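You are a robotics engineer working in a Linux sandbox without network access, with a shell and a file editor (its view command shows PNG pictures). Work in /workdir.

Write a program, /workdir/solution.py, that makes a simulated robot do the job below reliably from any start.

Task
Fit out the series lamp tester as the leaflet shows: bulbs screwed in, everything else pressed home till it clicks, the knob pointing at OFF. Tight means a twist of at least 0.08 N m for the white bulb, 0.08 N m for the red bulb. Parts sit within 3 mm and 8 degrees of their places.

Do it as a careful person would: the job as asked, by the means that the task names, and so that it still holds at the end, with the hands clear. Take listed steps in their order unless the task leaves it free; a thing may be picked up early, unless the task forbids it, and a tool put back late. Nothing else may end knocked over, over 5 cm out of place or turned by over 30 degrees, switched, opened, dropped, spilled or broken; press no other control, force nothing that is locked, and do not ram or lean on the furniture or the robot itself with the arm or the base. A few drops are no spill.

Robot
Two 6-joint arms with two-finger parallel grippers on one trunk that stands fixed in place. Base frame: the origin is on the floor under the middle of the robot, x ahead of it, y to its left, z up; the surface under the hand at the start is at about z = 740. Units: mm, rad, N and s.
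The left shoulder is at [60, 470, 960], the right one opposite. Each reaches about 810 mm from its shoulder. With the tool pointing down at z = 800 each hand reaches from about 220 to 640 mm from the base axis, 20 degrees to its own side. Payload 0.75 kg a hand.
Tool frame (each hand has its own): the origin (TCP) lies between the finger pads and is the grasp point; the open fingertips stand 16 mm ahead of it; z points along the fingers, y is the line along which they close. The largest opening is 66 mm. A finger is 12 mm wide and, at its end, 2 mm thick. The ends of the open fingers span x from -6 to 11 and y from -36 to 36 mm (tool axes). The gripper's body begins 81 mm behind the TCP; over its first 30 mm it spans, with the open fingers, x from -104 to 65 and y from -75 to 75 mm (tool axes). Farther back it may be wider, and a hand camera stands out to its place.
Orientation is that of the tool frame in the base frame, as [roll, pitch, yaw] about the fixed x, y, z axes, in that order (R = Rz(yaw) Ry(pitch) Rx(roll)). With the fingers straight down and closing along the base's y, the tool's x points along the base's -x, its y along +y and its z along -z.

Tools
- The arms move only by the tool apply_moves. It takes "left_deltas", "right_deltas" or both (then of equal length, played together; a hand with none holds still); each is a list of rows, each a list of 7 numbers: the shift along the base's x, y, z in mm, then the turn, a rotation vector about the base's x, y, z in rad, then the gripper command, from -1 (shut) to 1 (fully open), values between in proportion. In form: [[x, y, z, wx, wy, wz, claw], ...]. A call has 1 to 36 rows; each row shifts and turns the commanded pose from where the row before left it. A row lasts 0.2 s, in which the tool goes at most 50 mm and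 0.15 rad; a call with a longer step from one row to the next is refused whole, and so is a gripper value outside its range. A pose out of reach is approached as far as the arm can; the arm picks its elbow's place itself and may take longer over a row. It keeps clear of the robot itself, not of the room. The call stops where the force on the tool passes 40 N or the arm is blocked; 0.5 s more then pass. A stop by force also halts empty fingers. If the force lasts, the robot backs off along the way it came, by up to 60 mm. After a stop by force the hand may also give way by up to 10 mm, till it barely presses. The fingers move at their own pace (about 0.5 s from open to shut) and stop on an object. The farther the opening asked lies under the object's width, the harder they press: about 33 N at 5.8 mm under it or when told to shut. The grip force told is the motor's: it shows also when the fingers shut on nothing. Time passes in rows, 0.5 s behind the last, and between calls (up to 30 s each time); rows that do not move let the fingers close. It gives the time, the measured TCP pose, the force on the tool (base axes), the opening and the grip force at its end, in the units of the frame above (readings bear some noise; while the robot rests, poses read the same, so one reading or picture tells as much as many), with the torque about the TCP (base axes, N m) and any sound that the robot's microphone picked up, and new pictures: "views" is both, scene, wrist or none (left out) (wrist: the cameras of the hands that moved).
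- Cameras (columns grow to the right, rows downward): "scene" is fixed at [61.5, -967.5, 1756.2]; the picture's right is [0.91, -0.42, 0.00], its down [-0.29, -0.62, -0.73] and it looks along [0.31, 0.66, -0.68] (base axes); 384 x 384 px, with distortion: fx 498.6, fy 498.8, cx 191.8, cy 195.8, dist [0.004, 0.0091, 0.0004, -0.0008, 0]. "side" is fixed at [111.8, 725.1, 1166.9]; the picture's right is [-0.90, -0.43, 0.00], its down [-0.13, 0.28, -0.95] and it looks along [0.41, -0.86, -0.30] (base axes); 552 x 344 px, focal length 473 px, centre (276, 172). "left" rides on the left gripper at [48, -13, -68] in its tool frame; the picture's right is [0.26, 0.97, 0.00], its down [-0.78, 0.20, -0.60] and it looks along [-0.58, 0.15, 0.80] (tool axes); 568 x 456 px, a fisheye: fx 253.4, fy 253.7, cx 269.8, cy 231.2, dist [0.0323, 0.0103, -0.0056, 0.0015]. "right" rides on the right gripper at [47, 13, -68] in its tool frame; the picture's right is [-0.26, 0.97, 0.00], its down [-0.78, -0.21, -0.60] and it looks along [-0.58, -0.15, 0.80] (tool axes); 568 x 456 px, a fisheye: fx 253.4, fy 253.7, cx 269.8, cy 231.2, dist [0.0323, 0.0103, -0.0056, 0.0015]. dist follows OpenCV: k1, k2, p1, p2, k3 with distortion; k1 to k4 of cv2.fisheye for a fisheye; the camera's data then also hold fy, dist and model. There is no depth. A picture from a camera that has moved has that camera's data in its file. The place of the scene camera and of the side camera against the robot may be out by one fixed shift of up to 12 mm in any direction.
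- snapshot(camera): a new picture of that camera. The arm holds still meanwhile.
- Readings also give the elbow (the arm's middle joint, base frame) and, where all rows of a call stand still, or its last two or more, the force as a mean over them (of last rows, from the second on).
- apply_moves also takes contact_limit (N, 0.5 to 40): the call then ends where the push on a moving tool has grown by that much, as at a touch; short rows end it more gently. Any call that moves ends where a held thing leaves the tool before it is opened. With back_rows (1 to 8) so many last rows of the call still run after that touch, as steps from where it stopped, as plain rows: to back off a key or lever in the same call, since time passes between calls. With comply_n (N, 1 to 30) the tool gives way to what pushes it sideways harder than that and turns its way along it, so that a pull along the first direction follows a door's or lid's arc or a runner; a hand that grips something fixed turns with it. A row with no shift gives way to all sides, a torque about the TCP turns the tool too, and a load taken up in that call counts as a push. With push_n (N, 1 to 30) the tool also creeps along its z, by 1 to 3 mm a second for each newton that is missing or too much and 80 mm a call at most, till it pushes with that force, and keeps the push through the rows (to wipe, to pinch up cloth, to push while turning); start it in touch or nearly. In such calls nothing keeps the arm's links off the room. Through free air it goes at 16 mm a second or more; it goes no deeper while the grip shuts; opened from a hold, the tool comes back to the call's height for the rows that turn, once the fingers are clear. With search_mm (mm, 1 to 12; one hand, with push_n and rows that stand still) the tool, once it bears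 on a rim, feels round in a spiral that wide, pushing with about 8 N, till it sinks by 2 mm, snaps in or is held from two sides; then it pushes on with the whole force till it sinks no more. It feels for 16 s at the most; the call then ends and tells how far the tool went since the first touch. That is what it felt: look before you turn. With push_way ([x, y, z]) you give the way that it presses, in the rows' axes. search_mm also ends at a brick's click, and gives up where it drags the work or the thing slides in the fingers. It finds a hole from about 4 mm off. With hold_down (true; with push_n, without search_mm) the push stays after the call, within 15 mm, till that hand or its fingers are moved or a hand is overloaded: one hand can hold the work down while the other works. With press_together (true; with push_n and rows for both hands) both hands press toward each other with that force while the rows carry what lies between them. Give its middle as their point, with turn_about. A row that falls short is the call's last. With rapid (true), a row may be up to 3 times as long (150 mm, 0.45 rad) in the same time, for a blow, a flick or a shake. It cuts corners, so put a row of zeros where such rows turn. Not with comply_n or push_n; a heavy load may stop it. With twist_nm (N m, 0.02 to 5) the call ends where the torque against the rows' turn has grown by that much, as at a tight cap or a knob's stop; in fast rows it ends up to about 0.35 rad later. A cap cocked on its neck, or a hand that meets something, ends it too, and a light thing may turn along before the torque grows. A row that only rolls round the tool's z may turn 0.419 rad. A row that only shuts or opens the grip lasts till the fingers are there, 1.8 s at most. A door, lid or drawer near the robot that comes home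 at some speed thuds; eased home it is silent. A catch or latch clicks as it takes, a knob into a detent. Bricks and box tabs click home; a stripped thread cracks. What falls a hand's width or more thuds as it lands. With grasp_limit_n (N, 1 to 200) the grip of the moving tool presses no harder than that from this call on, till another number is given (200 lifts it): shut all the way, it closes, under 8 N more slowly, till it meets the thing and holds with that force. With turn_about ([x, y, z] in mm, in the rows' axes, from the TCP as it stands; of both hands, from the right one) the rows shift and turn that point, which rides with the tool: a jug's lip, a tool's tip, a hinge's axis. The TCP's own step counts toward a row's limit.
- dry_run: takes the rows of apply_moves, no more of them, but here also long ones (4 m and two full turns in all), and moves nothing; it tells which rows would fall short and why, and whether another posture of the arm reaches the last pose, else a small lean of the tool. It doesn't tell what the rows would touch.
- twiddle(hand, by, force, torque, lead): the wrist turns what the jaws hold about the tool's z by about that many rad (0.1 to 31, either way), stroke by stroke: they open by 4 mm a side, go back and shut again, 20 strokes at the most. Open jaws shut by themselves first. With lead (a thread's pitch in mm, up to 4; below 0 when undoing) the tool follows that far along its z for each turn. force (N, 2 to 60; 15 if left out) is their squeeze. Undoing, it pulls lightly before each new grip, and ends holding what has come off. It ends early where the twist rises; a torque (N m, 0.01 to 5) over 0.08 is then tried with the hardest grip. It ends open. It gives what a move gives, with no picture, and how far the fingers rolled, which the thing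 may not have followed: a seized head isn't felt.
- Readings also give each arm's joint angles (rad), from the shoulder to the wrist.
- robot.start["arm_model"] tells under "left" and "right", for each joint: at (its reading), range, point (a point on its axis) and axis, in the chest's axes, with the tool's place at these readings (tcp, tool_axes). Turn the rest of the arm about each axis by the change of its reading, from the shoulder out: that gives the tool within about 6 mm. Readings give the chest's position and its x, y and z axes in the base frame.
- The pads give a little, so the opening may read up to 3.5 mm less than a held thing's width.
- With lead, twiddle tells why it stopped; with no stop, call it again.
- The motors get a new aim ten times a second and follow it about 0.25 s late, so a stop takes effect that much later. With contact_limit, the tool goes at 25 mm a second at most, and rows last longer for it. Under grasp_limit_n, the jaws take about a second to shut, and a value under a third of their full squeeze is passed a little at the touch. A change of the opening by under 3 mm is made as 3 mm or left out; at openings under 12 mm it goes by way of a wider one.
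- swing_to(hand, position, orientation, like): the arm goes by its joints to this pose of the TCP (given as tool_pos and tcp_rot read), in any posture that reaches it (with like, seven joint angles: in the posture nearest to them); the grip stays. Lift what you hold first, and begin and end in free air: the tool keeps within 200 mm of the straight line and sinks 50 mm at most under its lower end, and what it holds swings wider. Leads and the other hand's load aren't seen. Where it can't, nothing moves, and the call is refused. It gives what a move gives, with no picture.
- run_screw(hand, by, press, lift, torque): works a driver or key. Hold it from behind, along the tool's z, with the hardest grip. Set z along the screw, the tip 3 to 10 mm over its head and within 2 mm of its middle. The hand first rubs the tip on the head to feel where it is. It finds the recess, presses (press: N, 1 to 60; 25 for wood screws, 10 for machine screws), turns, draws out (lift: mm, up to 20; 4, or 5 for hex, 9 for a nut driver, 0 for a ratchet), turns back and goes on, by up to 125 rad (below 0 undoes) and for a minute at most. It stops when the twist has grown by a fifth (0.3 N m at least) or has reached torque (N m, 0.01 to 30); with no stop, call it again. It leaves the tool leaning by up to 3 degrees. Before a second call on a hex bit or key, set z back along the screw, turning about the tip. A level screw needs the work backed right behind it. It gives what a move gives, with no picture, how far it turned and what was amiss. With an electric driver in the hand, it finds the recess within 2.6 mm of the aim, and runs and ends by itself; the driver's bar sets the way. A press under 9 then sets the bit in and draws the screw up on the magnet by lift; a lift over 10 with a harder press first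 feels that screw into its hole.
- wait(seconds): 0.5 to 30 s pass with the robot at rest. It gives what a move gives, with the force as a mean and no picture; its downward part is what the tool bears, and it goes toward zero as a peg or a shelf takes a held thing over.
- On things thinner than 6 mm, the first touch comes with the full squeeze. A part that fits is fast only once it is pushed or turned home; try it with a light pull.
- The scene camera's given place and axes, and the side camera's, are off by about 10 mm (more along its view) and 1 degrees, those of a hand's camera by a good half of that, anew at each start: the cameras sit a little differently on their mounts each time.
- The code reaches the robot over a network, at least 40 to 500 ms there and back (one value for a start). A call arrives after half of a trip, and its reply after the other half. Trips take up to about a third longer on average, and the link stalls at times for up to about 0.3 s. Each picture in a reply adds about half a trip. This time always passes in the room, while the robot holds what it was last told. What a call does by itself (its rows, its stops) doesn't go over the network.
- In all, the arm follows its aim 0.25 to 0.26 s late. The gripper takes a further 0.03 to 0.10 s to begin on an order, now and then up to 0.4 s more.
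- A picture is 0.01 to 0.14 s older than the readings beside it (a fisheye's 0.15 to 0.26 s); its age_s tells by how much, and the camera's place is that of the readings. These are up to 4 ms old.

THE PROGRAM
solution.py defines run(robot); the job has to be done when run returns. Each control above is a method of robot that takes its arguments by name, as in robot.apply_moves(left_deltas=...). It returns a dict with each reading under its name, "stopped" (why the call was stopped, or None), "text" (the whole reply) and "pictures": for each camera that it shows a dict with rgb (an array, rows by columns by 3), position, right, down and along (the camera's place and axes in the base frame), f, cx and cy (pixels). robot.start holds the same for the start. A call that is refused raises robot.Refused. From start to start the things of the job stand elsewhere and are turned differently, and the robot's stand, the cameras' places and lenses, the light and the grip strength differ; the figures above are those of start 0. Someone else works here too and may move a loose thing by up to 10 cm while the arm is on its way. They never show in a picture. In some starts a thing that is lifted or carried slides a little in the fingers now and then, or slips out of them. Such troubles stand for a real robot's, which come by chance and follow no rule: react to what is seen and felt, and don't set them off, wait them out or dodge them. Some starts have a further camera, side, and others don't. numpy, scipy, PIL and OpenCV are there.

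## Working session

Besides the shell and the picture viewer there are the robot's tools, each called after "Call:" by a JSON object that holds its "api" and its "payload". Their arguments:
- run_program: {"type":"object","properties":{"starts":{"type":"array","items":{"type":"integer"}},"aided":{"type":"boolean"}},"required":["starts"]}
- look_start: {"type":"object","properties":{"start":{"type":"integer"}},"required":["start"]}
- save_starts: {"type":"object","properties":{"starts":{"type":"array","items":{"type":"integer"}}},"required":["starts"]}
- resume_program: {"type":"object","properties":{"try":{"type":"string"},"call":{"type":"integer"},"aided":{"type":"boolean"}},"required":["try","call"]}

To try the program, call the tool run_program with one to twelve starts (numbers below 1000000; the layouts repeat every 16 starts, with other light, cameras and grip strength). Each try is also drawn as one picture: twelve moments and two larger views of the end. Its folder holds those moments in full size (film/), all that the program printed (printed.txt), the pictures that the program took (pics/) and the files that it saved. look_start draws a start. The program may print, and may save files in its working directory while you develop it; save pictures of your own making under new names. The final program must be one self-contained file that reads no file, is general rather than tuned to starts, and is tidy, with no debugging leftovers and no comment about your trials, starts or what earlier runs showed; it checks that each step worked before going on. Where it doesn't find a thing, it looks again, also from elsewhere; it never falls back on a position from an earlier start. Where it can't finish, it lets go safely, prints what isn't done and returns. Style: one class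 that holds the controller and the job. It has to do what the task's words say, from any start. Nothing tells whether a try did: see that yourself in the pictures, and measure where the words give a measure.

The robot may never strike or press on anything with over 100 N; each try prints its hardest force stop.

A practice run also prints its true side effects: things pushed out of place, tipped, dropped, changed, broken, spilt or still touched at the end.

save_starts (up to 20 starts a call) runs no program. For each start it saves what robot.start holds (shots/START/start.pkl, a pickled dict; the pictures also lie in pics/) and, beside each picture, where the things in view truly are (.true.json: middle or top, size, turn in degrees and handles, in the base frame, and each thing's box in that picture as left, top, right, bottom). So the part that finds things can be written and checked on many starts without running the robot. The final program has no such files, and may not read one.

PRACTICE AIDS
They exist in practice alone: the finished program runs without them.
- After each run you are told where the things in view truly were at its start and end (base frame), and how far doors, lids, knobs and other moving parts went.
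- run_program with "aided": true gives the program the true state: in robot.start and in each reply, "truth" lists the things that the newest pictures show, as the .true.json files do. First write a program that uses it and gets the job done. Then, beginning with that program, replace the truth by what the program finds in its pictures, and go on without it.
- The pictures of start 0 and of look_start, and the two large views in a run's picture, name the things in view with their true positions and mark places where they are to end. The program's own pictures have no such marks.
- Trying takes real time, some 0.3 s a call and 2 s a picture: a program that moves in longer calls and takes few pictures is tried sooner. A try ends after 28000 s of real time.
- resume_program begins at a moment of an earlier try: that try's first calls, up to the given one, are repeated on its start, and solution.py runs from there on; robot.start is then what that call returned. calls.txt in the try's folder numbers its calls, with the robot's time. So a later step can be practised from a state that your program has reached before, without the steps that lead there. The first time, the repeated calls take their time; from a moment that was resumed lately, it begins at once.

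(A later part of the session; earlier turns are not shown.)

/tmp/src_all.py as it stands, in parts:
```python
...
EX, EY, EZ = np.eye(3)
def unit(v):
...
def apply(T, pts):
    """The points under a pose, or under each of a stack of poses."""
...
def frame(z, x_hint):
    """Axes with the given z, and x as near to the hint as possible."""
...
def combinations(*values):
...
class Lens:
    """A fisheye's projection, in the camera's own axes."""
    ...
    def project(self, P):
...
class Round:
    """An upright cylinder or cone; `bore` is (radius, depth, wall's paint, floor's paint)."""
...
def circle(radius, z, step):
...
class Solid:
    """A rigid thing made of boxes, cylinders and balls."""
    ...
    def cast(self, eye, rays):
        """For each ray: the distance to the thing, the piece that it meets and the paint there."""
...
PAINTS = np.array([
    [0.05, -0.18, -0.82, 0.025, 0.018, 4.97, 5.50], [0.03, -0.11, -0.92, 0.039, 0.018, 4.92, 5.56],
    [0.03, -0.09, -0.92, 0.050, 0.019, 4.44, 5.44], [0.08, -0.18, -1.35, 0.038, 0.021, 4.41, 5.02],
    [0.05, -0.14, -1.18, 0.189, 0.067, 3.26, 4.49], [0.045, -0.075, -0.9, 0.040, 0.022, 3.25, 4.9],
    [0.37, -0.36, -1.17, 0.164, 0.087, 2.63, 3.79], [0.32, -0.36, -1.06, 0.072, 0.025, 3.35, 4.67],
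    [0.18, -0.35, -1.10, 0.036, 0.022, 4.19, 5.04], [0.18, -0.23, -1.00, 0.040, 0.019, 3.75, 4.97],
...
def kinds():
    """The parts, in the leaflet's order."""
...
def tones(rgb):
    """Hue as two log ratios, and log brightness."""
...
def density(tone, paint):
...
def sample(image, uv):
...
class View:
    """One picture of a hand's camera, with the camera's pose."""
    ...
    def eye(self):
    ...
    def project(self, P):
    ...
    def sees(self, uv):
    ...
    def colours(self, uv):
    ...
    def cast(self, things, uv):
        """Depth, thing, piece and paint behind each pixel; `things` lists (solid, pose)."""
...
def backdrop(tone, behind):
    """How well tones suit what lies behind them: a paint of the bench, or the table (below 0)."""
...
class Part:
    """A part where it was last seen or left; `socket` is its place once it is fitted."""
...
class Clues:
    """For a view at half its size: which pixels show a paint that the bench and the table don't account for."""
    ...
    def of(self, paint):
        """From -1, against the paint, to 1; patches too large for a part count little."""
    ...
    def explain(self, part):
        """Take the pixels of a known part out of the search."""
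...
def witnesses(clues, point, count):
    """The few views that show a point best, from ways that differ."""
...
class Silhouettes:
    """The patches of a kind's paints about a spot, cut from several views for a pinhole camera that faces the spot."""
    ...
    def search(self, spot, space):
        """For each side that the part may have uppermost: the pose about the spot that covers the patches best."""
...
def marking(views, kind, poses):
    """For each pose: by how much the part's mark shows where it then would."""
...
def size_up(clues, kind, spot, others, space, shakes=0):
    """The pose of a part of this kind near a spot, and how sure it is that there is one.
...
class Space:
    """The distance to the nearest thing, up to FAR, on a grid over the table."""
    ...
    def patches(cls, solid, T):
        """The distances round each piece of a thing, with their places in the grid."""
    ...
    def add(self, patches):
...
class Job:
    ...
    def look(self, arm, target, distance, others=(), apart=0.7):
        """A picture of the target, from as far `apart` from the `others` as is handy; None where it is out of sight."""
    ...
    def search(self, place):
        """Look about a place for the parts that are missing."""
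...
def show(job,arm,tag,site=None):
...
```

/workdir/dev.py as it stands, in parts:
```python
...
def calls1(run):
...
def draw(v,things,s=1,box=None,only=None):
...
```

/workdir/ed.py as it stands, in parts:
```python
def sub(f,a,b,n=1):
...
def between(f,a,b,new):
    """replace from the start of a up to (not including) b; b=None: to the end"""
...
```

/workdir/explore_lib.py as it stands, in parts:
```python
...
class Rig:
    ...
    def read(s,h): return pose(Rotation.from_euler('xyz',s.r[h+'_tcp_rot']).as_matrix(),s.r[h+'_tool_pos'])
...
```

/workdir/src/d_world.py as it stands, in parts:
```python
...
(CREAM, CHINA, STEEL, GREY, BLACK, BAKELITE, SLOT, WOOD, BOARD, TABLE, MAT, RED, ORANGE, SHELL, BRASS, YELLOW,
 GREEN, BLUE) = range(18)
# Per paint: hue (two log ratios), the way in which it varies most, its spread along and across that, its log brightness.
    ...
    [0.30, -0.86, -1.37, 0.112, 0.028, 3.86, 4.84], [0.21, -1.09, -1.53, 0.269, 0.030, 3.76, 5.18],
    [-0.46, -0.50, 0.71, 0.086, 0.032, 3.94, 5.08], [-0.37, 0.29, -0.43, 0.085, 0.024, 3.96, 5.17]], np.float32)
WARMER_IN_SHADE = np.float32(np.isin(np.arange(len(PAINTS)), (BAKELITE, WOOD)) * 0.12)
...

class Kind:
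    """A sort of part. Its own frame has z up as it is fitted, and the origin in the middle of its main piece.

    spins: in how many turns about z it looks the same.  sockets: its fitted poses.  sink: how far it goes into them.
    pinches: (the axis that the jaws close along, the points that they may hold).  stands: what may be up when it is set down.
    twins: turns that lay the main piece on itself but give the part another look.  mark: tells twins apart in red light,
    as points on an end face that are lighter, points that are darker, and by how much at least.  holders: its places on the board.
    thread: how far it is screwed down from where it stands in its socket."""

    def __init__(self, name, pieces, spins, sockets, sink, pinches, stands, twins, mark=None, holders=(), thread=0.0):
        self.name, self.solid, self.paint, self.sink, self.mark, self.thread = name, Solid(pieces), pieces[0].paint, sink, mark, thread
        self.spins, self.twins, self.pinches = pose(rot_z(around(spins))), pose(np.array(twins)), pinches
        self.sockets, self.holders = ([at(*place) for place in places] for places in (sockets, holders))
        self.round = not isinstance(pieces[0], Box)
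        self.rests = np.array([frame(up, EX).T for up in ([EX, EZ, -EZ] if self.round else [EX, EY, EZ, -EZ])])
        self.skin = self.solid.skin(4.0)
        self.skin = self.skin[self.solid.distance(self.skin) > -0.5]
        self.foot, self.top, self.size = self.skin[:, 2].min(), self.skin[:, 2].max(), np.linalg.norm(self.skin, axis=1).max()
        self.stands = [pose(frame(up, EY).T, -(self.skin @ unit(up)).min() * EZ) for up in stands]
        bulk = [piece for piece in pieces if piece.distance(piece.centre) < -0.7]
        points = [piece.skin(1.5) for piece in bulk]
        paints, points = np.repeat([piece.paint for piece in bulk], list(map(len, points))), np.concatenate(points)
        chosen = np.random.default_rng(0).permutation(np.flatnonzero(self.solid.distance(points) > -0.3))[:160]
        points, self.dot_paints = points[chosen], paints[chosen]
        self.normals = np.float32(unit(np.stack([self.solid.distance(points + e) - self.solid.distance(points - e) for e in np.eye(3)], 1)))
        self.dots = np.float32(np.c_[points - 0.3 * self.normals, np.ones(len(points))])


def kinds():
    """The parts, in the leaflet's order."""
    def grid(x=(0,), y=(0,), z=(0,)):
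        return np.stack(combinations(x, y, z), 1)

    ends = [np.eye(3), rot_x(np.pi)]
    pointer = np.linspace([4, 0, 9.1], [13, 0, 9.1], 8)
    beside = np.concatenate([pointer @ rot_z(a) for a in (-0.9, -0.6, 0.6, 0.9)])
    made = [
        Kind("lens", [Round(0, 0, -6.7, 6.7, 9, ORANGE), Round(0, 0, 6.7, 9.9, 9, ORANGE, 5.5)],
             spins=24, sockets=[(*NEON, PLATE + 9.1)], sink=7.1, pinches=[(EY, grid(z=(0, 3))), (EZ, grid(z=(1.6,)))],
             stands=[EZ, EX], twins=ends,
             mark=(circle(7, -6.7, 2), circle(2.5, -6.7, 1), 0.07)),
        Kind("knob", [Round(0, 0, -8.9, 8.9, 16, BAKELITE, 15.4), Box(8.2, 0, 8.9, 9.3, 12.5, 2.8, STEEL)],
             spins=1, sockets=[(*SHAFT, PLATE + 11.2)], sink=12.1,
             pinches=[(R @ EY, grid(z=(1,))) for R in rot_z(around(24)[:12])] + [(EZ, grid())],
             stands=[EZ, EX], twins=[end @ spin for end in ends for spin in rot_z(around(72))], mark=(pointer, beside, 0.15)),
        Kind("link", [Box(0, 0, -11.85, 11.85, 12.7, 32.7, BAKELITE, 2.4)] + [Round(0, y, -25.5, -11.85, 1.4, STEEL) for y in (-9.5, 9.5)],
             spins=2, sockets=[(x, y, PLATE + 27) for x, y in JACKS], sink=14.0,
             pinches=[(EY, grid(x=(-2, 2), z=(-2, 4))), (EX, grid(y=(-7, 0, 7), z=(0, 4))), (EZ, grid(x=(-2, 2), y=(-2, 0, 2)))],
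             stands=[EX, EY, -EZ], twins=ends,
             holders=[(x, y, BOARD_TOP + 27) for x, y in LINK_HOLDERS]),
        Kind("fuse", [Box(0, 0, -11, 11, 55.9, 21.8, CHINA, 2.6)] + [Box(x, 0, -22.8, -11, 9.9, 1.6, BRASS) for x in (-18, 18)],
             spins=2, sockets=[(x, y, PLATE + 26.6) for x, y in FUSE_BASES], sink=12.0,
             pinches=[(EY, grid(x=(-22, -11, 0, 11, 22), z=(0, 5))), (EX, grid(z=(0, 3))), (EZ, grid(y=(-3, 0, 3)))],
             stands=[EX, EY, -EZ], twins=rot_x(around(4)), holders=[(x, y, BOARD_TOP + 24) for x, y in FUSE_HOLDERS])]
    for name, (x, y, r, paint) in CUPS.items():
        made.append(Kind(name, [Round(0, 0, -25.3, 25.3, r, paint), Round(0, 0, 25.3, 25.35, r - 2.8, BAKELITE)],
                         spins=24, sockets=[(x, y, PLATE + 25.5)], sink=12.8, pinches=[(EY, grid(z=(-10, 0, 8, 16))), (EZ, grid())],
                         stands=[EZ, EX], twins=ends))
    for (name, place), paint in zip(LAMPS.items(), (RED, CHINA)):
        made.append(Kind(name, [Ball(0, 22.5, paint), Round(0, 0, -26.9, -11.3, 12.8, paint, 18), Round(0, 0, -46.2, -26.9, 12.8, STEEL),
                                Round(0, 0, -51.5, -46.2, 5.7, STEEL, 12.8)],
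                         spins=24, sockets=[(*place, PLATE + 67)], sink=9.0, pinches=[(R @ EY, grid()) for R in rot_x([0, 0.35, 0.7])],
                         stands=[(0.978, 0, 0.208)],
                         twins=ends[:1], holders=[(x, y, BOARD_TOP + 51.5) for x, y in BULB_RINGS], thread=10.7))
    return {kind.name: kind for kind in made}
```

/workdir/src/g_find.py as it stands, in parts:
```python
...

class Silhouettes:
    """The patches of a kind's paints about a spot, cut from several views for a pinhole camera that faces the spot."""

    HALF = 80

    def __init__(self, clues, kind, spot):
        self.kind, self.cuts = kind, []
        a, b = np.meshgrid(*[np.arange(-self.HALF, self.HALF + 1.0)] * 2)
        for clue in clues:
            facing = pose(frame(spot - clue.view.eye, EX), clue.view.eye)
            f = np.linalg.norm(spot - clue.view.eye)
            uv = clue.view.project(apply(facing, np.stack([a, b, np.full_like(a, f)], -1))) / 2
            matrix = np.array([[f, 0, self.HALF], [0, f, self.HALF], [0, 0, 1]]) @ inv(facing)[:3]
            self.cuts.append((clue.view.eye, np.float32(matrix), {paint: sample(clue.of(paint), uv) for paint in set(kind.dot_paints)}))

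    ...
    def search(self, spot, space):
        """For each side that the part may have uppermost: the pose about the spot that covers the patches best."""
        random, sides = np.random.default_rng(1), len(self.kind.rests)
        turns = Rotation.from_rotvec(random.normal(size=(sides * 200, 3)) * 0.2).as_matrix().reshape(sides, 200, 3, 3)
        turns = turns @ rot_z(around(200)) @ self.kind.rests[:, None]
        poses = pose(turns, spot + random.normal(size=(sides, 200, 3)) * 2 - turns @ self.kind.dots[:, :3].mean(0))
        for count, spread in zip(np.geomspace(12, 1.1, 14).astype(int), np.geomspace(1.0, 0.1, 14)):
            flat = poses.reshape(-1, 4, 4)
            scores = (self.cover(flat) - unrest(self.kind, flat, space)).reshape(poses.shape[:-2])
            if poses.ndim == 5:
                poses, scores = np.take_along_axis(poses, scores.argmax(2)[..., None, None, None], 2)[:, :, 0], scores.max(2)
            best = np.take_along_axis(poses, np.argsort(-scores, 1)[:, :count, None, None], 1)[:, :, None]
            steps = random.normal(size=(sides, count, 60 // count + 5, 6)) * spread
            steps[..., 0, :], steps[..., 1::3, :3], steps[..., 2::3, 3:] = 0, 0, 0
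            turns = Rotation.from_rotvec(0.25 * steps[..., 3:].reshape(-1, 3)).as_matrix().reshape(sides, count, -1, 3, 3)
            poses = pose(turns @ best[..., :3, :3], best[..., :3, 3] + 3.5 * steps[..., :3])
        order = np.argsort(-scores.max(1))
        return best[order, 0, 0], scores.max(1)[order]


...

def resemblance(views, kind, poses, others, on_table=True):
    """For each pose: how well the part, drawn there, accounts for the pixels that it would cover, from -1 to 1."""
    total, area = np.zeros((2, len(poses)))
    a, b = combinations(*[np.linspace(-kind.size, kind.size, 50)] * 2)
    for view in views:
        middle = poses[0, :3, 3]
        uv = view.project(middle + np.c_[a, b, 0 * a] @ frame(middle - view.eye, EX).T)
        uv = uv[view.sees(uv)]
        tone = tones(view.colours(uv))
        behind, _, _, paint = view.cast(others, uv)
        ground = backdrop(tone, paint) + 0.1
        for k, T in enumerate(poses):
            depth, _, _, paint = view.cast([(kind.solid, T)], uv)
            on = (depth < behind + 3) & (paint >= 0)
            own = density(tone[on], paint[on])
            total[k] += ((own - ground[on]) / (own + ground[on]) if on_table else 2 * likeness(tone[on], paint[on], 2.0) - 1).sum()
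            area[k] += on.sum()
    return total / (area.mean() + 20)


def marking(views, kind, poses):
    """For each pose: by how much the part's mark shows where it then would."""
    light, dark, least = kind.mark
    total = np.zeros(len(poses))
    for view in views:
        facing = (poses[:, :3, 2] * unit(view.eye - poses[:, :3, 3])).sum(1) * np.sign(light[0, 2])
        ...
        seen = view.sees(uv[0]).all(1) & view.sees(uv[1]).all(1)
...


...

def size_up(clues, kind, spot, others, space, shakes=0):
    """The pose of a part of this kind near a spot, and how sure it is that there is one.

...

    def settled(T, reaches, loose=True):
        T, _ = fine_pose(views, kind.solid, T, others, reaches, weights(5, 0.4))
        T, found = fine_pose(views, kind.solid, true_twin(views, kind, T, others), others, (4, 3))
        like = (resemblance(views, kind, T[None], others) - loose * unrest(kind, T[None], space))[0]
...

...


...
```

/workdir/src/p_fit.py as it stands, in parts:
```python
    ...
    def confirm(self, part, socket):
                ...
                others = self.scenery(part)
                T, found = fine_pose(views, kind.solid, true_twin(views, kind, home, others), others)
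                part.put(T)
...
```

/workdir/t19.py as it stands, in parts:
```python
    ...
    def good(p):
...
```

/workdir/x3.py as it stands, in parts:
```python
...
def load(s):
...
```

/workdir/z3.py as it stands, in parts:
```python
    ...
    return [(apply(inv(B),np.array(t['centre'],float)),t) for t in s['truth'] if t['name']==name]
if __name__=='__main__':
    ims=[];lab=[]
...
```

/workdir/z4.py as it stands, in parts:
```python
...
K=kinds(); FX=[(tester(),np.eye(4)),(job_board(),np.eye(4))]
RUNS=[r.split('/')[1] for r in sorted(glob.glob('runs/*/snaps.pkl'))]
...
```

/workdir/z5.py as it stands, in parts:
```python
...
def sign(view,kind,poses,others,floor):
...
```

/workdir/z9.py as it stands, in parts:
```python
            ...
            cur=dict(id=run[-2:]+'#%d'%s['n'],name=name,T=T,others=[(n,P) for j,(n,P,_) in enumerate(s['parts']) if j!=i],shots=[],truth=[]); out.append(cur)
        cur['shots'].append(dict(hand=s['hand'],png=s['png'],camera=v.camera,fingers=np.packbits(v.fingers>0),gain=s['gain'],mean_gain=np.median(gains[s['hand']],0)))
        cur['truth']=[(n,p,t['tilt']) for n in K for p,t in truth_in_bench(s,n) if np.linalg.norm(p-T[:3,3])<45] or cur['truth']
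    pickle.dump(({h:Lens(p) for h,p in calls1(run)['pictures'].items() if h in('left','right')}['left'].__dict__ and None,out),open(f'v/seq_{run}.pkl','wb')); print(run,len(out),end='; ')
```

```bash
cd /workdir; cat ed.py; python3 - <<'EOF'
from ed import *
sub('d','''class Kind:
    """A sort of part.''','''class Mark(NamedTuple):
    """Points on an end face. A mix of their tones, less that of any points beside them, passes `least`, and plainly so by `plain`."""

    points: np.ndarray
    beside: np.ndarray
    mix: tuple
    least: float
    plain: float


class Kind:
    """A sort of part.''')
sub('d','''    twins: turns that lay the main piece on itself but give the part another look.  mark: tells twins apart in red light,
    as points on an end face that are lighter, points that are darker, and by how much at least.  holders: its places on the board.
    thread: how far it is screwed down from where it stands in its socket."""''','''    twins: turns that lay the main piece on itself but give the part another look.  mark: tells twins apart, unless prongs do.
    holders: its places on the board.  thread: how far it is screwed down from where it stands in its socket."""''')
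sub('d','''        self.round = not''','''        self.telling = EZ * (np.sign(mark.points[0, 2]) if mark else -1)
        self.round = not''')
sub('d','''    pointer = np''','''    red = (2 / 3, -1 / 3, 1)
    pointer = np''')
sub('d','mark=(circle(7, -6.7, 2), circle(2.5, -6.7, 1), 0.07))','mark=Mark(circle(7, -6.7, 2), circle(2.5, -6.7, 1), red, 0.07, 0.08))')
sub('d','mark=(pointer, beside, 0.15))','mark=Mark(pointer, beside, red, 0.15, 0.25))')
sub('d','''        made.append(Kind(name, [Round(0, 0, -25.3''','''        hue = PAINTS[paint, :2]
        black_top = Mark(circle(r - 6, 25.3, 3), np.zeros((0, 3)), (*-hue / (hue @ hue), 0), -0.55, 0.06)
        made.append(Kind(name, [Round(0, 0, -25.3''')
sub('d','stands=[EZ, EX], twins=ends))','stands=[EZ, EX], twins=ends, mark=black_top))')
between('g','def marking(','def size_up(','''def marking(view, kind, poses, others):
    """For each pose: how plainly the part's mark shows where it then would (1 and more is plain; below 0 it is missing)."""
    mark, middles = kind.mark, apply(poses, kind.mark.points.mean(0))
    uv = view.project(apply(poses, np.r_[mark.points, mark.beside]))
    seen = view.sees(uv).all(1) & (view.cast(others, view.project(middles))[0] > np.linalg.norm(middles - view.eye, axis=1) - 3)
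    facing = (poses[:, :3, :3] @ kind.telling * unit(view.eye - middles)).sum(1)
    on, beside = np.split(tones(view.colours(uv)) @ mark.mix, [len(mark.points)], 1)
    value = np.median(on, 1) - (np.median(beside, 1) if beside.size else 0)
    return seen * np.maximum(facing - 0.15, 0) * (value - mark.least) / mark.plain


def prongs(view, kind, poses, others):
    """The same for the part's pins or blades, which may glint in any shade."""
    uv, cell = pixels_about(view, poses[0, :3, 3], kind.size, 70)
    tone, (behind, _, _, paint) = tones(view.colours(uv)), view.cast(others, uv)
    body = view.cast([(Solid(kind.solid.pieces[:1]), poses[0])], uv)[0] < behind + 3
    ground, totals = np.where(body, density(tone, kind.paint), backdrop(tone, paint)), []
    for T in poses:
        depth, _, piece, paint = view.cast([(kind.solid, T)], uv)
        on = (depth < behind + 3) & (piece > 0)
        own = density(tone[on], paint[on]) + 0.1
        totals.append(((own - ground[on]) / (own + ground[on])).sum())
    return np.array(totals) * cell ** 2 / 60


def true_twin(views, kind, T, others):
    """The pose turned the way round that the part lies; while that is in doubt, also the ways from which it would show."""
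    poses = T @ kind.twins
    if len(poses) == 1:
        return T, []
    scores = sum((marking if kind.mark else prongs)(view, kind, poses, others) for view in views)
    best = scores.argmax()
    rival = np.where((poses[:, :3, :3] * poses[best, :3, :3]).sum((1, 2)) < 2.8, scores, -np.inf).argmax()
    ways = poses[[best, rival], :3, :3] @ kind.telling
    return poses[best], [way for way in ways if scores[best] - scores[rival] < 1 and way[2] > -0.7]


''')
sub('g','true_twin(views, kind, T, others), others, (4, 3))','true_twin(views, kind, T, others)[0], others, (4, 3))')
sub('p','true_twin(views, kind, home, others), others)','true_twin(views, kind, home, others)[0], others)')
sub('g','''    a, b = combinations(*[np.linspace(-kind.size, kind.size, 50)] * 2)
    for view in views:
        middle = poses[0, :3, 3]
        uv = view.project(middle + np.c_[a, b, 0 * a] @ frame(middle - view.eye, EX).T)
        uv = uv[view.sees(uv)]
''','''    for view in views:
        uv, _ = pixels_about(view, poses[0, :3, 3], kind.size, 50)
''')
sub('g','def resemblance(','''def pixels_about(view, middle, reach, count):
    """The pixels in sight of a square grid that faces the camera, and the grid's step in mm."""
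    a, b = combinations(*[np.linspace(-reach, reach, count)] * 2)
    uv = view.project(middle + np.c_[a, b, 0 * a] @ frame(middle - view.eye, EX).T)
    return uv[view.sees(uv)], 2 * reach / (count - 1)


def resemblance(''')
EOF
grep -n "resemblance(" src/*.py | grep -v "def " | cut -c1-170
cat > b1.py <<'EOF'
"""inspect benchmark: b1.py tag [ids or kinds...]; env G=mean for a steady gain"""
from z4 import *
from multiprocessing import Pool
B=Solid([p for s,_ in FX for p in s.pieces]); FIX=Space(); FIX.add(Space.patches(B,np.eye(4)))
LENS={}
def lenses(run):
    if run not in LENS: LENS[run]={h:Lens(p) for h,p in calls1(run)['pictures'].items() if h in('left','right')}
    return LENS[run]
def views_of(run,e,G=os.environ.get('G','own')):
    w={'own':0,'mean':1,'mix':0.6}[G]
    return [View(cv2.imdecode(np.frombuffer(s['png'],np.uint8),1),lenses(run)[s['hand']],s['camera'],np.unpackbits(s['fingers']).reshape(456,568),s['gain']**(1-w)*s['mean_gain']**w) for s in e['shots']]
def setup(run,e,**k):
    V=views_of(run,e,**k); others=[Part(K[n],T) for n,T in e['others']]; C=[Clues(v,B) for v in V]
    for c in C:
        for p in others: c.explain(p)
    return V,C,FX+[p.thing for p in others]
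def one(a):
    run,e=a; V,C,O=setup(run,e); kind=K[e['name']]; tr=[t for t in e['truth'] if t[0]==e['name']]; out=[]
    for n in range(2,len(C)+1):
        T,sure=size_up(C[:n],kind,e['T'][:3,3],O,FIX,8); ok=None; d=(0,0); open_=0
        if T is not None:
            if tr:
                m=apply(T,(kind.top+kind.foot)/2*EZ); t=min(tr,key=lambda t:np.linalg.norm(t[1]-m)); d=np.linalg.norm(t[1]-m),np.degrees(np.arccos(np.clip(T[2,2],-1,1)))-t[2]; ok=d[0]<4 and abs(d[1])<12
            open_=len(true_twin(V[:n],kind,T,O)[1])
        out.append((sure,ok if tr else None,d,open_,T))
        if sure>0.35 and ok and not open_: break
    return e['id'],e['name'],bool(tr),out
def cases(keys=()):
    return [(r,e) for r in RUNS for e in pickle.load(open(f'v/seq_{r}.pkl','rb'))[1] if len(e['shots'])>1 and (not keys or any(e['id'].startswith(k) or e['name'].startswith(k) for k in keys))]
def report(R):
    T=[r for r in R if r[2]]; M=[r for r in R if not r[2]]
    for k in K:
        s=[r[3][0][0] for r in T if r[1]==k and r[3][0][1]]
        if s: print('%s n%d p10 %.2f med %.2f open %d;'%(k[:5],len(s),*np.percentile(s,[10,50]),sum(r[3][0][3]>0 for r in T if r[1]==k)),end=' ')
    print('\nwrong/weak:',' | '.join('%s %s '%(r[0],r[1][:4])+' '.join('%.0f%s%s'%(100*s,'' if ok else '!(%.0f,%.0f)'%d,'?'*bool(o)) for s,ok,d,o,_ in r[3]) for r in T if not r[3][0][1] or r[3][0][0]<0.2))
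    M.sort(key=lambda r:-max(x[0] for x in r[3])); print('mirages',len(M),' | '.join('%s %s '%(r[0],r[1][:4])+' '.join('%.0f'%(100*x[0]) for x in r[3]) for r in M[:8]))
if __name__=='__main__':
    with Pool(2) as p: R=p.map(one,cases(sys.argv[2:]),4)
    pickle.dump(R,open('/tmp/b1_%s.pkl'%sys.argv[1],'wb')); report(R)
EOF
time python3 b1.py own; G=mean python3 b1.py mean
```

```text
def sub(f,a,b,n=1):
    f='/workdir/'+(f if '.' in f else __import__('glob').glob('/workdir/src/%s_*.py'%f)[0][9:])
    s=open(f).read(); assert s.count(a)>=1,(f,a); assert n!=1 or s.count(a)==1,('many',f,a); open(f,'w').write(s.replace(a,b))
def between(f,a,b,new):
    """replace from the start of a up to (not including) b; b=None: to the end"""
    f='/workdir/'+(f if '.' in f else __import__('glob').glob('/workdir/src/%s_*.py'%f)[0][9:])
    s=open(f).read(); assert s.count(a)==1,(f,a,s.count(a)); i=s.index(a); j=len(s) if b is None else s.index(b,i+1); open(f,'w').write(s[:i]+new+s[j:])
src/g_find.py:245:        like = (resemblance(views, kind, T[None], others) - loose * unrest(kind, T[None], space))[0]
src/g_find.py:288:        return T, found * (1 + resemblance([view], kind, T[None], others, False)[0]) / 2
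src/n_know.py:111:        return resemblance(views, part.kind, part.pose[None], self.scenery(part))[0] > least
src/o_take.py:67:        like = resemblance([view], part.kind, T[None], self.scenery(part))[0]
src/p_fit.py:193:                log(self, "confirm", np.array(self.misfit(part, home)) * [1, 1, 57, 57], found, resemblance(views, kind, T[None], others)[0], wrong(self,
src/p_fit.py:238:        log(self, "looked over", np.array([resemblance(views, p.kind, p.pose[None], self.scenery(p))[0] for p in self.parts]))  #DBG
lens n16 p10 0.36 med 0.75 open 3; knob n15 p10 0.35 med 0.52 open 1; link n51 p10 0.44 med 0.53 open 1; fuse n48 p10 0.32 med 0.70 open 0; green n17 p10 0.25 med 0.43 open 6; blue  n12 p10 0.40 med 0.61 open 4; yello n16 p10 0.27 med 0.72 open 2; red b n16 p10 0.27 med 0.42 open 0; white n14 p10 0.36 med 0.61 open 0; 
wrong/weak: 33#408 fuse 0!(0,0) 0!(0,0) 0!(0,0) | 37#76 knob 16 20 | 37#152 knob 19!(1,56)? 26 | 37#416 fuse 0!(0,0) 16 27 | 34#75 whit 10!(24,4) 10!(23,-0) 8!(23,15) | 34#336 link 0!(0,0) 0!(0,0) 0!(0,0) | 34#871 whit 11!(25,9) 8!(26,18) 2!(27,9) | 34#939 whit 3!(23,15) 1!(22,24) 36 | 34#947 whit 9!(23,15) 9!(23,16) 2!(21,5) | 34#961 whit 8!(20,59) 9!(24,11) 2!(21,1) | 34#1031 whit 11!(24,11) 6!(18,76) 11!(24,-8) | 34#1045 whit 7!(26,21) 9!(23,13) 9!(22,12) | 34#1113 whit 6!(24,90) 6!(22,89) 9!(25,5) | 34#1179 whit 6!(25,86) 2!(21,16) 9!(23,7) | 34#1246 whit 2!(19,20) 11!(25,-7) 10!(25,-10) | 34#1260 whit 2!(20,13) 9!(26,17) 10!(23,0) | 34#1322 whit 10!(24,10) 10!(25,-1) 5!(23,93) | 34#1388 whit 11!(22,-6) 6!(21,88) 2!(26,12) | 34#1456 whit 13!(23,-31) 2!(21,3) 32 | 34#1464 whit 3!(19,19) 5!(22,84) 4!(25,85) | 34#1482 whit 6!(21,75) 2!(21,-1) 5!(25,85) | 34#1496 whit 8!(26,67) 38 | 34#1502 whit 11!(23,7) 2!(21,3) 1!(30,-54) | 34#1516 whit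 1!(45,-74) 1!(50,-65) 2!(47,-70) | 34#1582 whit 10!(24,10) 1!(27,-73) 6!(24,93) | 34#1596 whit 11!(22,7) 5!(24,86) 2!(25,9) | 34#1656 whit 6!(24,90) 2!(34,92) 6!(24,90) | 34#1726 whit 10!(24,10) 10!(24,13) 5!(24,92) | 34#1792 whit 2!(23,14) 10!(25,1) 9!(24,16) | 34#1806 whit 7!(21,76) 6!(22,73) 5!(23,89) | 34#1864 whit 9!(23,15) 3!(21,4) 10!(24,8) | 35#78 lens 23!(1,-116) 23!(1,-81) | 35#93 lens 37!(2,-58) | 35#506 fuse 10!(5,-36) 85 | 41#342 fuse 0!(0,0) 14 22 | 41#860 whit 14!(21,92) 10!(22,90) | 42#190 link 32!(3,-31) 62 | 42#629 yell 14 16 | 42#801 whit 8!(18,76) 7!(16,67) 6!(18,79) | 42#816 whit 2!(22,92) 1!(20,-66) 1!(27,87) | 42#884 whit 7!(18,80) 31 | 43#499 fuse 9 8 8 | 43#629 fuse 0!(0,0) 0!(0,0) 0!(0,0)
mirages 72 43#78 lens 65 | 43#607 fuse 20 15 12 | 33#460 fuse 20 9 3 | 33#422 fuse 18 9 11 | 43#521 fuse 17 7 9 | 33#430 fuse 15 10 9 | 43#593 fuse 14 11 | 43#599 fuse 8 9 10
lens n15 p10 0.47 med 0.80 open 2; knob n15 p10 0.29 med 0.44 open 1; link n51 p10 0.44 med 0.53 open 2; fuse n49 p10 0.33 med 0.72 open 0; green n17 p10 0.25 med 0.44 open 6; blue  n12 p10 0.40 med 0.61 open 4; yello n16 p10 0.26 med 0.71 open 2; red b n15 p10 0.26 med 0.44 open 0; white n11 p10 0.39 med 0.63 open 0; 
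wrong/weak: 33#408 fuse 0!(0,0) 0!(0,0) 0!(0,0) | 33#812 whit 11!(27,24) | 37#76 knob 12!(3,-14) 20 | 37#416 fuse 0!(0,0) 13 24 | 37#517 gree 20 13 16 | 39#211 knob 19? | 39#575 red  9!(15,-59) 24 | 34#75 whit 10!(24,4) 9!(23,-0) 2!(46,-65) | 34#336 link 0!(0,0) 0!(0,0) 0!(0,0) | 34#871 whit 11!(25,10) 8!(26,18) 2!(21,3) | 34#947 whit 9!(25,-4) 8!(23,15) 2!(21,4) | 34#961 whit 6!(25,82) 9!(24,10) 1!(27,92) | 34#1031 whit 11!(24,11) 6!(18,77) 11!(23,-2) | 34#1045 whit 14!(24,-31) 9!(23,12) 9!(22,12) | 34#1113 whit 6!(24,90) 6!(22,89) 9!(25,5) | 34#1179 whit 11!(24,10) 6!(24,78) 6!(25,65) | 34#1246 whit 10!(24,10) 10!(24,10) 10!(25,-10) | 34#1260 whit 3!(21,3) 10!(25,10) 10!(23,-1) | 34#1322 whit 10!(24,10) 10!(24,13) 5!(23,93) | 34#1388 whit 2!(21,17) 6!(21,88) 1!(22,14) | 34#1456 whit 10!(25,12) 2!(21,10) 2!(21,8) | 34#1464 whit 2!(27,6) 5!(22,84) 11!(24,-9) | 34#1478 whit 8!(26,18) | 34#1482 whit 3!(19,10) 6!(20,75) 4!(24,89) | 34#1496 whit 6!(22,87) 10!(24,8) | 34#1502 whit 11!(23,7) 2!(21,3) 5!(20,68) | 34#1516 whit 2!(53,-53) 1!(49,-65) 3!(49,-71) | 34#1582 whit 10!(24,10) 6!(18,77) 1!(9,1) | 34#1596 whit 2!(27,15) 1!(23,10) 6!(20,69) | 34#1656 whit 6!(21,88) 5!(24,89) 6!(21,91) | 34#1726 whit 10!(24,10) 10!(24,13) 5!(24,92) | 34#1792 whit 3!(19,20) 9!(25,1) 5!(24,78) | 34#1864 whit 8!(26,19) 10!(24,8) 6!(24,86) | 34#1930 whit 8!(26,17) | 34#1934 whit 7!(25,79) | 35#78 lens 23!(1,-93) 22!(1,-80) | 35#93 lens 38!(1,-65) | 35#132 lens 27!(1,-19) 74 | 41#342 fuse 0!(0,0) 14 22 | 41#860 whit 15!(21,91) 11!(22,91) | 42#190 link 11!(7,-83)? 63 | 42#629 yell 12 14 | 42#801 whit 9!(16,67) 39 | 42#816 whit 1!(23,94) 1!(20,-66) 1!(23,90) | 42#884 whit 7!(17,73) 32 | 42#890 whit 6!(24,90) | 43#499 fuse 9 7 7 | 43#629 fuse 0!(0,0) 0!(0,0) 0!(0,0)
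mirages 72 43#78 lens 65 | 33#460 fuse 22 17 3 | 43#607 fuse 20 14 12 | 43#521 fuse 20 14 15 | 33#422 fuse 18 10 11 | 33#430 fuse 17 12 10 | 43#599 fuse 16 9 10 | 43#579 fuse 10 13 5
real	3m21.491s
user	6m34.322s
sys	0m1.455s
```

```bash
cd /workdir; cat > b2.py <<'EOF'
"""tones of the parts' pieces at the poses that b1 got right"""
from b1 import *
R={r[0]:r for r in pickle.load(open('/tmp/b1_own.pkl','rb'))}; S={}
for run,e in cases():
    r=R[e['id']]; good=[x for x in r[3] if x[1]]
    if not good: continue
    T=good[-1][4]; k=K[e['name']]; O=FX+[(K[n].solid,P) for n,P in e['others']]
    for v in views_of(run,e):
        uv,_=pixels_about(v,T[:3,3],k.size,40); on=np.ones(len(uv),bool); p0=None
        for d in ((0,0),(2,0),(-2,0),(0,2),(0,-2)):
            dep,_,_,p=v.cast([(k.solid,T)],uv+d); p0=p if p0 is None else p0; on&=(p==p0)&(p>=0)
            if d==(0,0): on&=dep<v.cast(O,uv)[0]
        for p in np.unique(p0[on]): S.setdefault((k.name,int(p)),[]).append(tones(v.colours(uv[on&(p0==p)])))
pickle.dump(S,open('/tmp/tones.pkl','wb'))
names='CREAM CHINA STEEL GREY BLACK BAKELITE SLOT WOOD BOARD TABLE MAT RED ORANGE SHELL BRASS YELLOW GREEN BLUE'.split()
for (k,p),t in sorted(S.items()):
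    t=np.concatenate(t); own=density(t,p); g=backdrop(t,np.full(len(t),-1))+0.1; g2=backdrop(t,np.full(len(t),BOARD))+0.1
    print(k[:10],names[p],len(t),'rg',np.percentile(t[:,0],[5,50,95]),'bg',np.percentile(t[:,1],[5,50,95]),'L',np.percentile(t[:,2],[2,10,50,90,98]),'like %.2f %.2f'%(np.mean((own-g)/(own+g)),np.mean((own-g2)/(own+g2))))
EOF
python3 b2.py
```

```text
blue capac BAKELITE 532 rg [-0.18  0.05  0.19] bg [-0.32 -0.22  0.08] L [3.05 3.19 3.35 3.62 4.02] like 0.56 0.66
blue capac BLUE 14738 rg [-0.51 -0.41 -0.24] bg [0.21 0.3  0.36] L [4.17 4.45 4.87 5.12 5.21] like 0.97 0.97
fuse CHINA 49283 rg [-0.04  0.03  0.15] bg [-0.22 -0.1  -0.03] L [4.53 4.74 5.26 5.47 5.58] like 0.72 0.81
fuse BRASS 3293 rg [0.01 0.28 0.35] bg [-0.97 -0.84 -0.46] L [3.83 4.04 4.49 5.11 5.36] like 0.69 0.68
green capa BAKELITE 1370 rg [-0.02  0.09  0.2 ] bg [-0.31 -0.17 -0.02] L [3.3  3.34 3.75 4.3  5.3 ] like 0.49 0.74
green capa GREEN 25696 rg [-0.54 -0.47 -0.31] bg [-0.61 -0.53 -0.37] L [4.04 4.33 4.75 5.01 5.13] like 0.90 0.91
knob STEEL 119 rg [-0.04  0.01  0.04] bg [-0.11 -0.06 -0.  ] L [4.9  4.98 5.27 5.44 5.73] like 0.99 0.99
knob BAKELITE 28866 rg [0.02 0.08 0.18] bg [-0.26 -0.09 -0.03] L [3.28 3.43 3.88 4.37 4.7 ] like 0.66 0.91
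lens ORANGE 25798 rg [0.3  0.53 0.65] bg [-1.72 -1.21 -0.56] L [3.7  4.05 4.57 4.93 5.19] like 0.72 0.71
link STEEL 416 rg [0.   0.04 0.1 ] bg [-0.14 -0.08 -0.04] L [4.35 4.54 4.91 5.18 5.29] like 0.93 0.98
link BAKELITE 33648 rg [0.02 0.06 0.17] bg [-0.21 -0.08 -0.03] L [3.32 3.55 4.09 4.51 4.69] like 0.85 0.96
red bulb STEEL 1831 rg [-0.01  0.04  0.12] bg [-0.21 -0.1  -0.03] L [4.29 4.47 4.81 5.22 5.44] like 0.82 0.90
red bulb RED 8037 rg [0.67 1.26 1.45] bg [-0.39 -0.23 -0.08] L [3.75 3.98 4.21 4.57 5.14] like 0.81 0.81
white bulb CHINA 9795 rg [-0.    0.03  0.07] bg [-0.16 -0.1  -0.05] L [4.78 4.97 5.29 5.48 5.54] like 0.97 0.99
white bulb STEEL 2282 rg [-0.    0.04  0.11] bg [-0.2  -0.1  -0.04] L [4.13 4.3  4.7  5.08 5.29] like 0.83 0.93
yellow cap BAKELITE 561 rg [-0.04  0.03  0.21] bg [-0.62 -0.14 -0.07] L [3.23 3.29 3.62 3.93 4.38] like 0.40 0.60
yellow cap YELLOW 17103 rg [0.14 0.2  0.26] bg [-1.49 -1.25 -0.74] L [4.12 4.37 4.77 5.12 5.27] like 0.90 0.90
```

```bash
cd /workdir; python3 - <<'EOF'
from ed import *
sub('d',' GREEN, BLUE) = range(18)',' GREEN, BLUE, ZINC) = range(19)')
sub('d','''[-0.37, 0.29, -0.43, 0.085, 0.024, 3.96, 5.17]], np.float32)''','''[-0.37, 0.29, -0.43, 0.085, 0.024, 3.96, 5.17],
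    [0.04, -0.10, -0.92, 0.050, 0.019, 4.20, 4.95]], np.float32)''')
sub('d','Round(0, 0, -46.2, -26.9, 12.8, STEEL)','Round(0, 0, -46.2, -26.9, 12.8, ZINC)')
sub('d','Round(0, 0, -51.5, -46.2, 5.7, STEEL, 12.8)','Round(0, 0, -51.5, -46.2, 5.7, ZINC, 12.8)')
EOF
time python3 b1.py z white red
```

```text
red b n16 p10 0.27 med 0.43 open 0; white n13 p10 0.44 med 0.68 open 0; 
wrong/weak: 34#75 whit 8!(22,19) 10!(22,-4) 8!(22,18) | 34#871 whit 10!(25,9) 11!(24,-13) 11!(22,-23) | 34#939 whit 3!(23,15) 1!(14,12) 1!(20,10) | 34#947 whit 12!(23,-13) 11!(23,-10) 5!(21,80) | 34#961 whit 7!(19,59) 5!(25,84) 9!(25,-1) | 34#1031 whit 9!(24,10) 9!(24,10) 5!(22,82) | 34#1045 whit 7!(21,68) 14!(20,-14) 10!(22,-14) | 34#1113 whit 6!(22,89) 7!(24,74) 10!(23,-1) | 34#1179 whit 9!(24,10) 2!(21,1) 5!(24,78) | 34#1246 whit 10!(25,-12) 10!(25,-7) 1!(23,12) | 34#1260 whit 19!(21,-23) 10!(23,-2) 10!(23,-2) | 34#1322 whit 9!(24,10) 10!(25,-15) 5!(22,81) | 34#1388 whit 6!(21,77) 5!(25,71) 2!(21,-47) | 34#1456 whit 13!(23,-25) 5!(25,84) 37 | 34#1464 whit 2!(26,10) 1!(21,2) 41 | 34#1496 whit 8!(24,59) 11!(25,-5) | 34#1502 whit 10!(23,6) 2!(20,8) 11!(24,-16) | 34#1516 whit 1!(45,7) 11!(25,-10) 10!(24,-6) | 34#1582 whit 16!(24,-21) 5!(17,73) 5!(22,82) | 34#1596 whit 9!(23,9) 1!(25,9) 11!(24,-24) | 34#1656 whit 6!(21,88) 1!(35,92) 9!(26,-2) | 34#1726 whit 9!(23,4) 9!(24,12) 5!(22,82) | 34#1792 whit 6!(23,75) 10!(25,-5) 9!(23,9) | 34#1806 whit 7!(18,76) 2!(26,6) 2!(26,7) | 34#1864 whit 9!(25,-5) 10!(23,3) 10!(23,10) | 34#1930 whit 5!(22,87) | 34#1934 whit 2!(17,24) | 41#860 whit 11!(20,90) 9!(20,90) | 42#801 whit 7!(18,76) 6!(17,62) 1!(6,21) | 42#884 whit 6!(19,81) 35 | 42#890 whit 1!(8,14)
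mirages 48 34#1683 whit 10 6 8 | 34#1063 whit 2 8 2 | 34#1406 whit 3 4 6 | 34#1605 whit 4 4 4 | 34#1532 whit 4 4 4 | 34#1276 whit 3 2 4 | 34#1814 whit 2 2 4 | 34#1540 whit 3 4 3
real	1m9.800s
user	2m16.421s
sys	0m0.765s
```

```bash
cd /workdir; cat > b3.py <<'EOF'
from b1 import *
ims=[]
for key in sys.argv[1:]:
    run,e=cases([key])[0]; V,C,O=setup(run,e); k=K[e['name']]; spot=e['T'][:3,3]
    W=witnesses(C[:2],spot,4); sil=Silhouettes(W,k,spot); P,sc=sil.search(spot,FIX); T,sure=size_up(C[:2],k,spot,O,FIX,8)
    print(key,len(W),spot,e['truth'],sc,[(p[:3,3].round(),p[:3,2].round(1)) for p in P],sure)
    for c in C[:2]:
        ims.append(cv2.resize(draw(c.view,[(k.solid,T)]+O if T is not None else O,2,(spot,80),[0]),(240,240)))
        for p in (k.paint,k.solid.pieces[-1].paint):
            u,w=c.view.project(spot)/2; m=cv2.getRectSubPix(c.of(p),(80,80),(float(u),float(w))); ims.append(cv2.resize(np.uint8(np.repeat((m[...,None]+1)*127,3,2)),(240,240)))
mon(ims,'v/a.png',6)
EOF
python3 b3.py 34#871 34#961 41#860 42#801
```

```text
34#871 2 [168.1  203.61  21.54] [('white bulb', array([171., 218.,  19.]), 78)] [0.23 0.22 0.18] [(array([170., 205.,  22.]), array([-0.7,  0.7, -0. ])), (array([178., 193.,  21.]), array([ 0.1, -1. , -0. ])), (array([173., 202.,  18.]), array([-0.1,  0.2, -1. ]))] 0.09578496310547559
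34#961 2 [168.3  203.46  20.95] [('white bulb', array([171., 218.,  19.]), 78)] [0.23 0.2  0.17] [(array([198., 192.,  19.]), array([ 0.9, -0.4,  0. ])), (array([172., 210.,  23.]), array([-0.6,  0.8, -0. ])), (array([172., 204.,  22.]), array([-0.1,  0.1, -1. ]))] 0.07130714773451471
41#860 2 [149.8  302.53  22.37] [('white bulb', array([168.09, 290.11,  20.  ]), 78)] [0.52 0.44 0.41] [(array([156., 294.,  19.]), array([-0.1,  0.1, -1. ])), (array([157., 294.,  50.]), array([ 0., -0.,  1.])), (array([160., 284.,  21.]), array([ 0.3, -0.9, -0.4]))] 0.11461696980649597
42#801 2 [191.22 213.4   22.1 ] [('white bulb', array([180., 205.,  20.]), 78)] [ 0.21  0.13 -0.  ] [(array([174., 187.,  22.]), array([-0.6, -0.8, -0. ])), (array([190., 211.,  23.]), array([ 0.3, -0.1, -1. ])), (array([182., 210.,  45.]), array([-0.1, -0. ,  1. ]))] 0.06668721159504523
```

View /workdir/v/a.png

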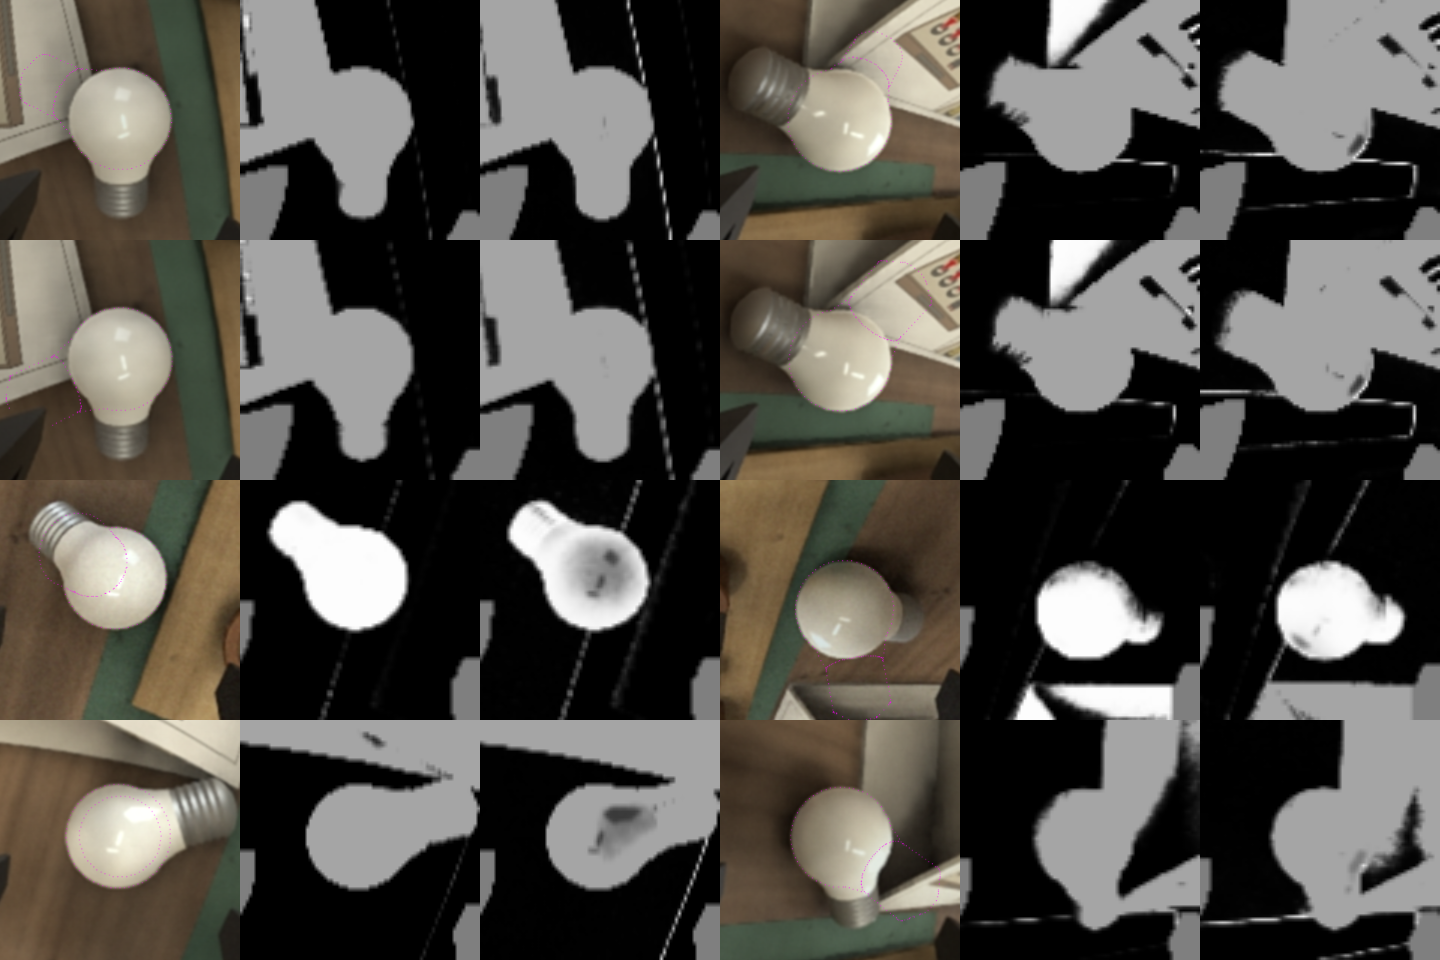

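```bash
cd /workdir; python3 - <<'EOF'
from ed import *
sub('g','''            self.cuts.append((clue.view.eye, np.float32(matrix), {paint: sample(clue.of(paint), uv) for paint in set(kind.dot_paints)}))''',
'''            maps = {paint: sample(clue.of(paint), uv) for paint in set(kind.dot_paints)}
            maps = {paint: values - HP * cv2.GaussianBlur(values, (0, 0), 0.2 * kind.size) for paint, values in maps.items()}
            self.cuts.append((clue.view.eye, np.float32(matrix), maps))''')
sub('g','class Silhouettes:','import os\nHP=float(os.environ.get("HP",0.5)); SP=float(os.environ.get("SP",2))\nclass Silhouettes:')
sub('g','''spot + random.normal(size=(sides, 200, 3)) * 2 - turns @ self.kind.dots[:, :3].mean(0))''','''spot + random.normal(size=(sides, 200, 3)) * SP - turns @ self.kind.dots[:, :3].mean(0) * random.random((sides, 200, 1)))''')
s=open('b1.py').read()
s=s.replace("if len(e['shots'])>1 and","if len(e['shots'])>1 and (e['truth'] or not os.environ.get('TRUE')) and")
open('b1.py','w').write(s)
EOF
for hp in 0 0.5 0.8; do echo HP $hp; TRUE=1 HP=$hp python3 b1.py z white red | cut -c1-900; done
```

```text
HP 0
red b n16 p10 0.27 med 0.43 open 0; white n14 p10 0.39 med 0.67 open 0; 
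wrong/weak: 34#75 whit 1!(40,92) 10!(22,-10) 10!(19,-1) | 34#871 whit 10!(25,9) 9!(24,7) 10!(23,5) | 34#939 whit 9!(22,-3) 10!(23,-5) 13!(20,-12) | 34#947 whit 10!(25,-7) 8!(25,4) 11!(20,-3) | 34#961 whit 9!(25,10) 38 | 34#1031 whit 10!(23,2) 9!(24,10) 12!(23,-22) | 34#1045 whit 13!(22,-13) 14!(20,-14) 9!(22,13) | 34#1113 whit 20!(20,-23) 14!(21,-14) 13!(21,-14) | 34#1179 whit 9!(23,7) 9!(22,13) 13!(20,-6) | 34#1246 whit 9!(23,7) 9!(23,10) 10!(25,-5) | 34#1260 whit 20!(20,-24) 10!(23,-2) 10!(23,-2) | 34#1322 whit 10!(23,-3) 12!(22,-19) 14!(20,-23) | 34#1388 whit 16!(20,-5) 13!(20,-4) 12!(20,-6) | 34#1456 whit 10!(23,9) 10!(23,9) 13!(19,-18) | 34#1464 whit 8!(23,12) 8!(23,17) 13!(21,-24) | 34#1478 whit 17!(20,-15) | 34#1482 whit 9!(23,3) 8!(23,14) 13!(20,-15) | 34#1496 whit 17!(20,-5) 15!(20,-4) | 34#1502 whit 10!(23,7) 43 | 34#1516 whit 2!(49,19) 2!(49,18) 1!(49,11) | 34#1582 whit 10!(23
mirages 2 34#360 whit 0 0 0 | 34#368 whit 0 0 0
HP 0.5
red b n16 p10 0.27 med 0.43 open 0; white n35 p10 0.41 med 0.46 open 0; 
wrong/weak: 34#75 whit 8!(23,-0) 11!(22,-10) 10!(22,-6) | 34#1246 whit 10!(27,-3) 45 | 34#1388 whit 16!(20,-4) 44 | 34#1456 whit 10!(23,9) 38 | 34#1516 whit 2!(47,89) 7!(24,15) 8!(24,16) | 34#1596 whit 10!(22,1) 43 | 34#1792 whit 9!(23,10) 42 | 34#1864 whit 20!(21,-23) 45 | 42#816 whit 2!(22,-51) 1!(16,-72) 2!(17,-47)
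mirages 2 34#360 whit 0 0 0 | 34#368 whit 0 0 0
HP 0.8
red b n15 p10 0.27 med 0.44 open 0; white n41 p10 0.41 med 0.46 open 0; 
wrong/weak: 39#575 red  19!(10,29) 25 | 34#75 whit 1!(23,-70) 1!(20,5) 8!(22,18) | 34#1516 whit 2!(49,19) 1!(21,5) 1!(41,81) | 42#816 whit 2!(21,-47) 1!(15,-72) 12!(8,-1)
mirages 2 34#360 whit 0 0 0 | 34#368 whit 0 0 0
```

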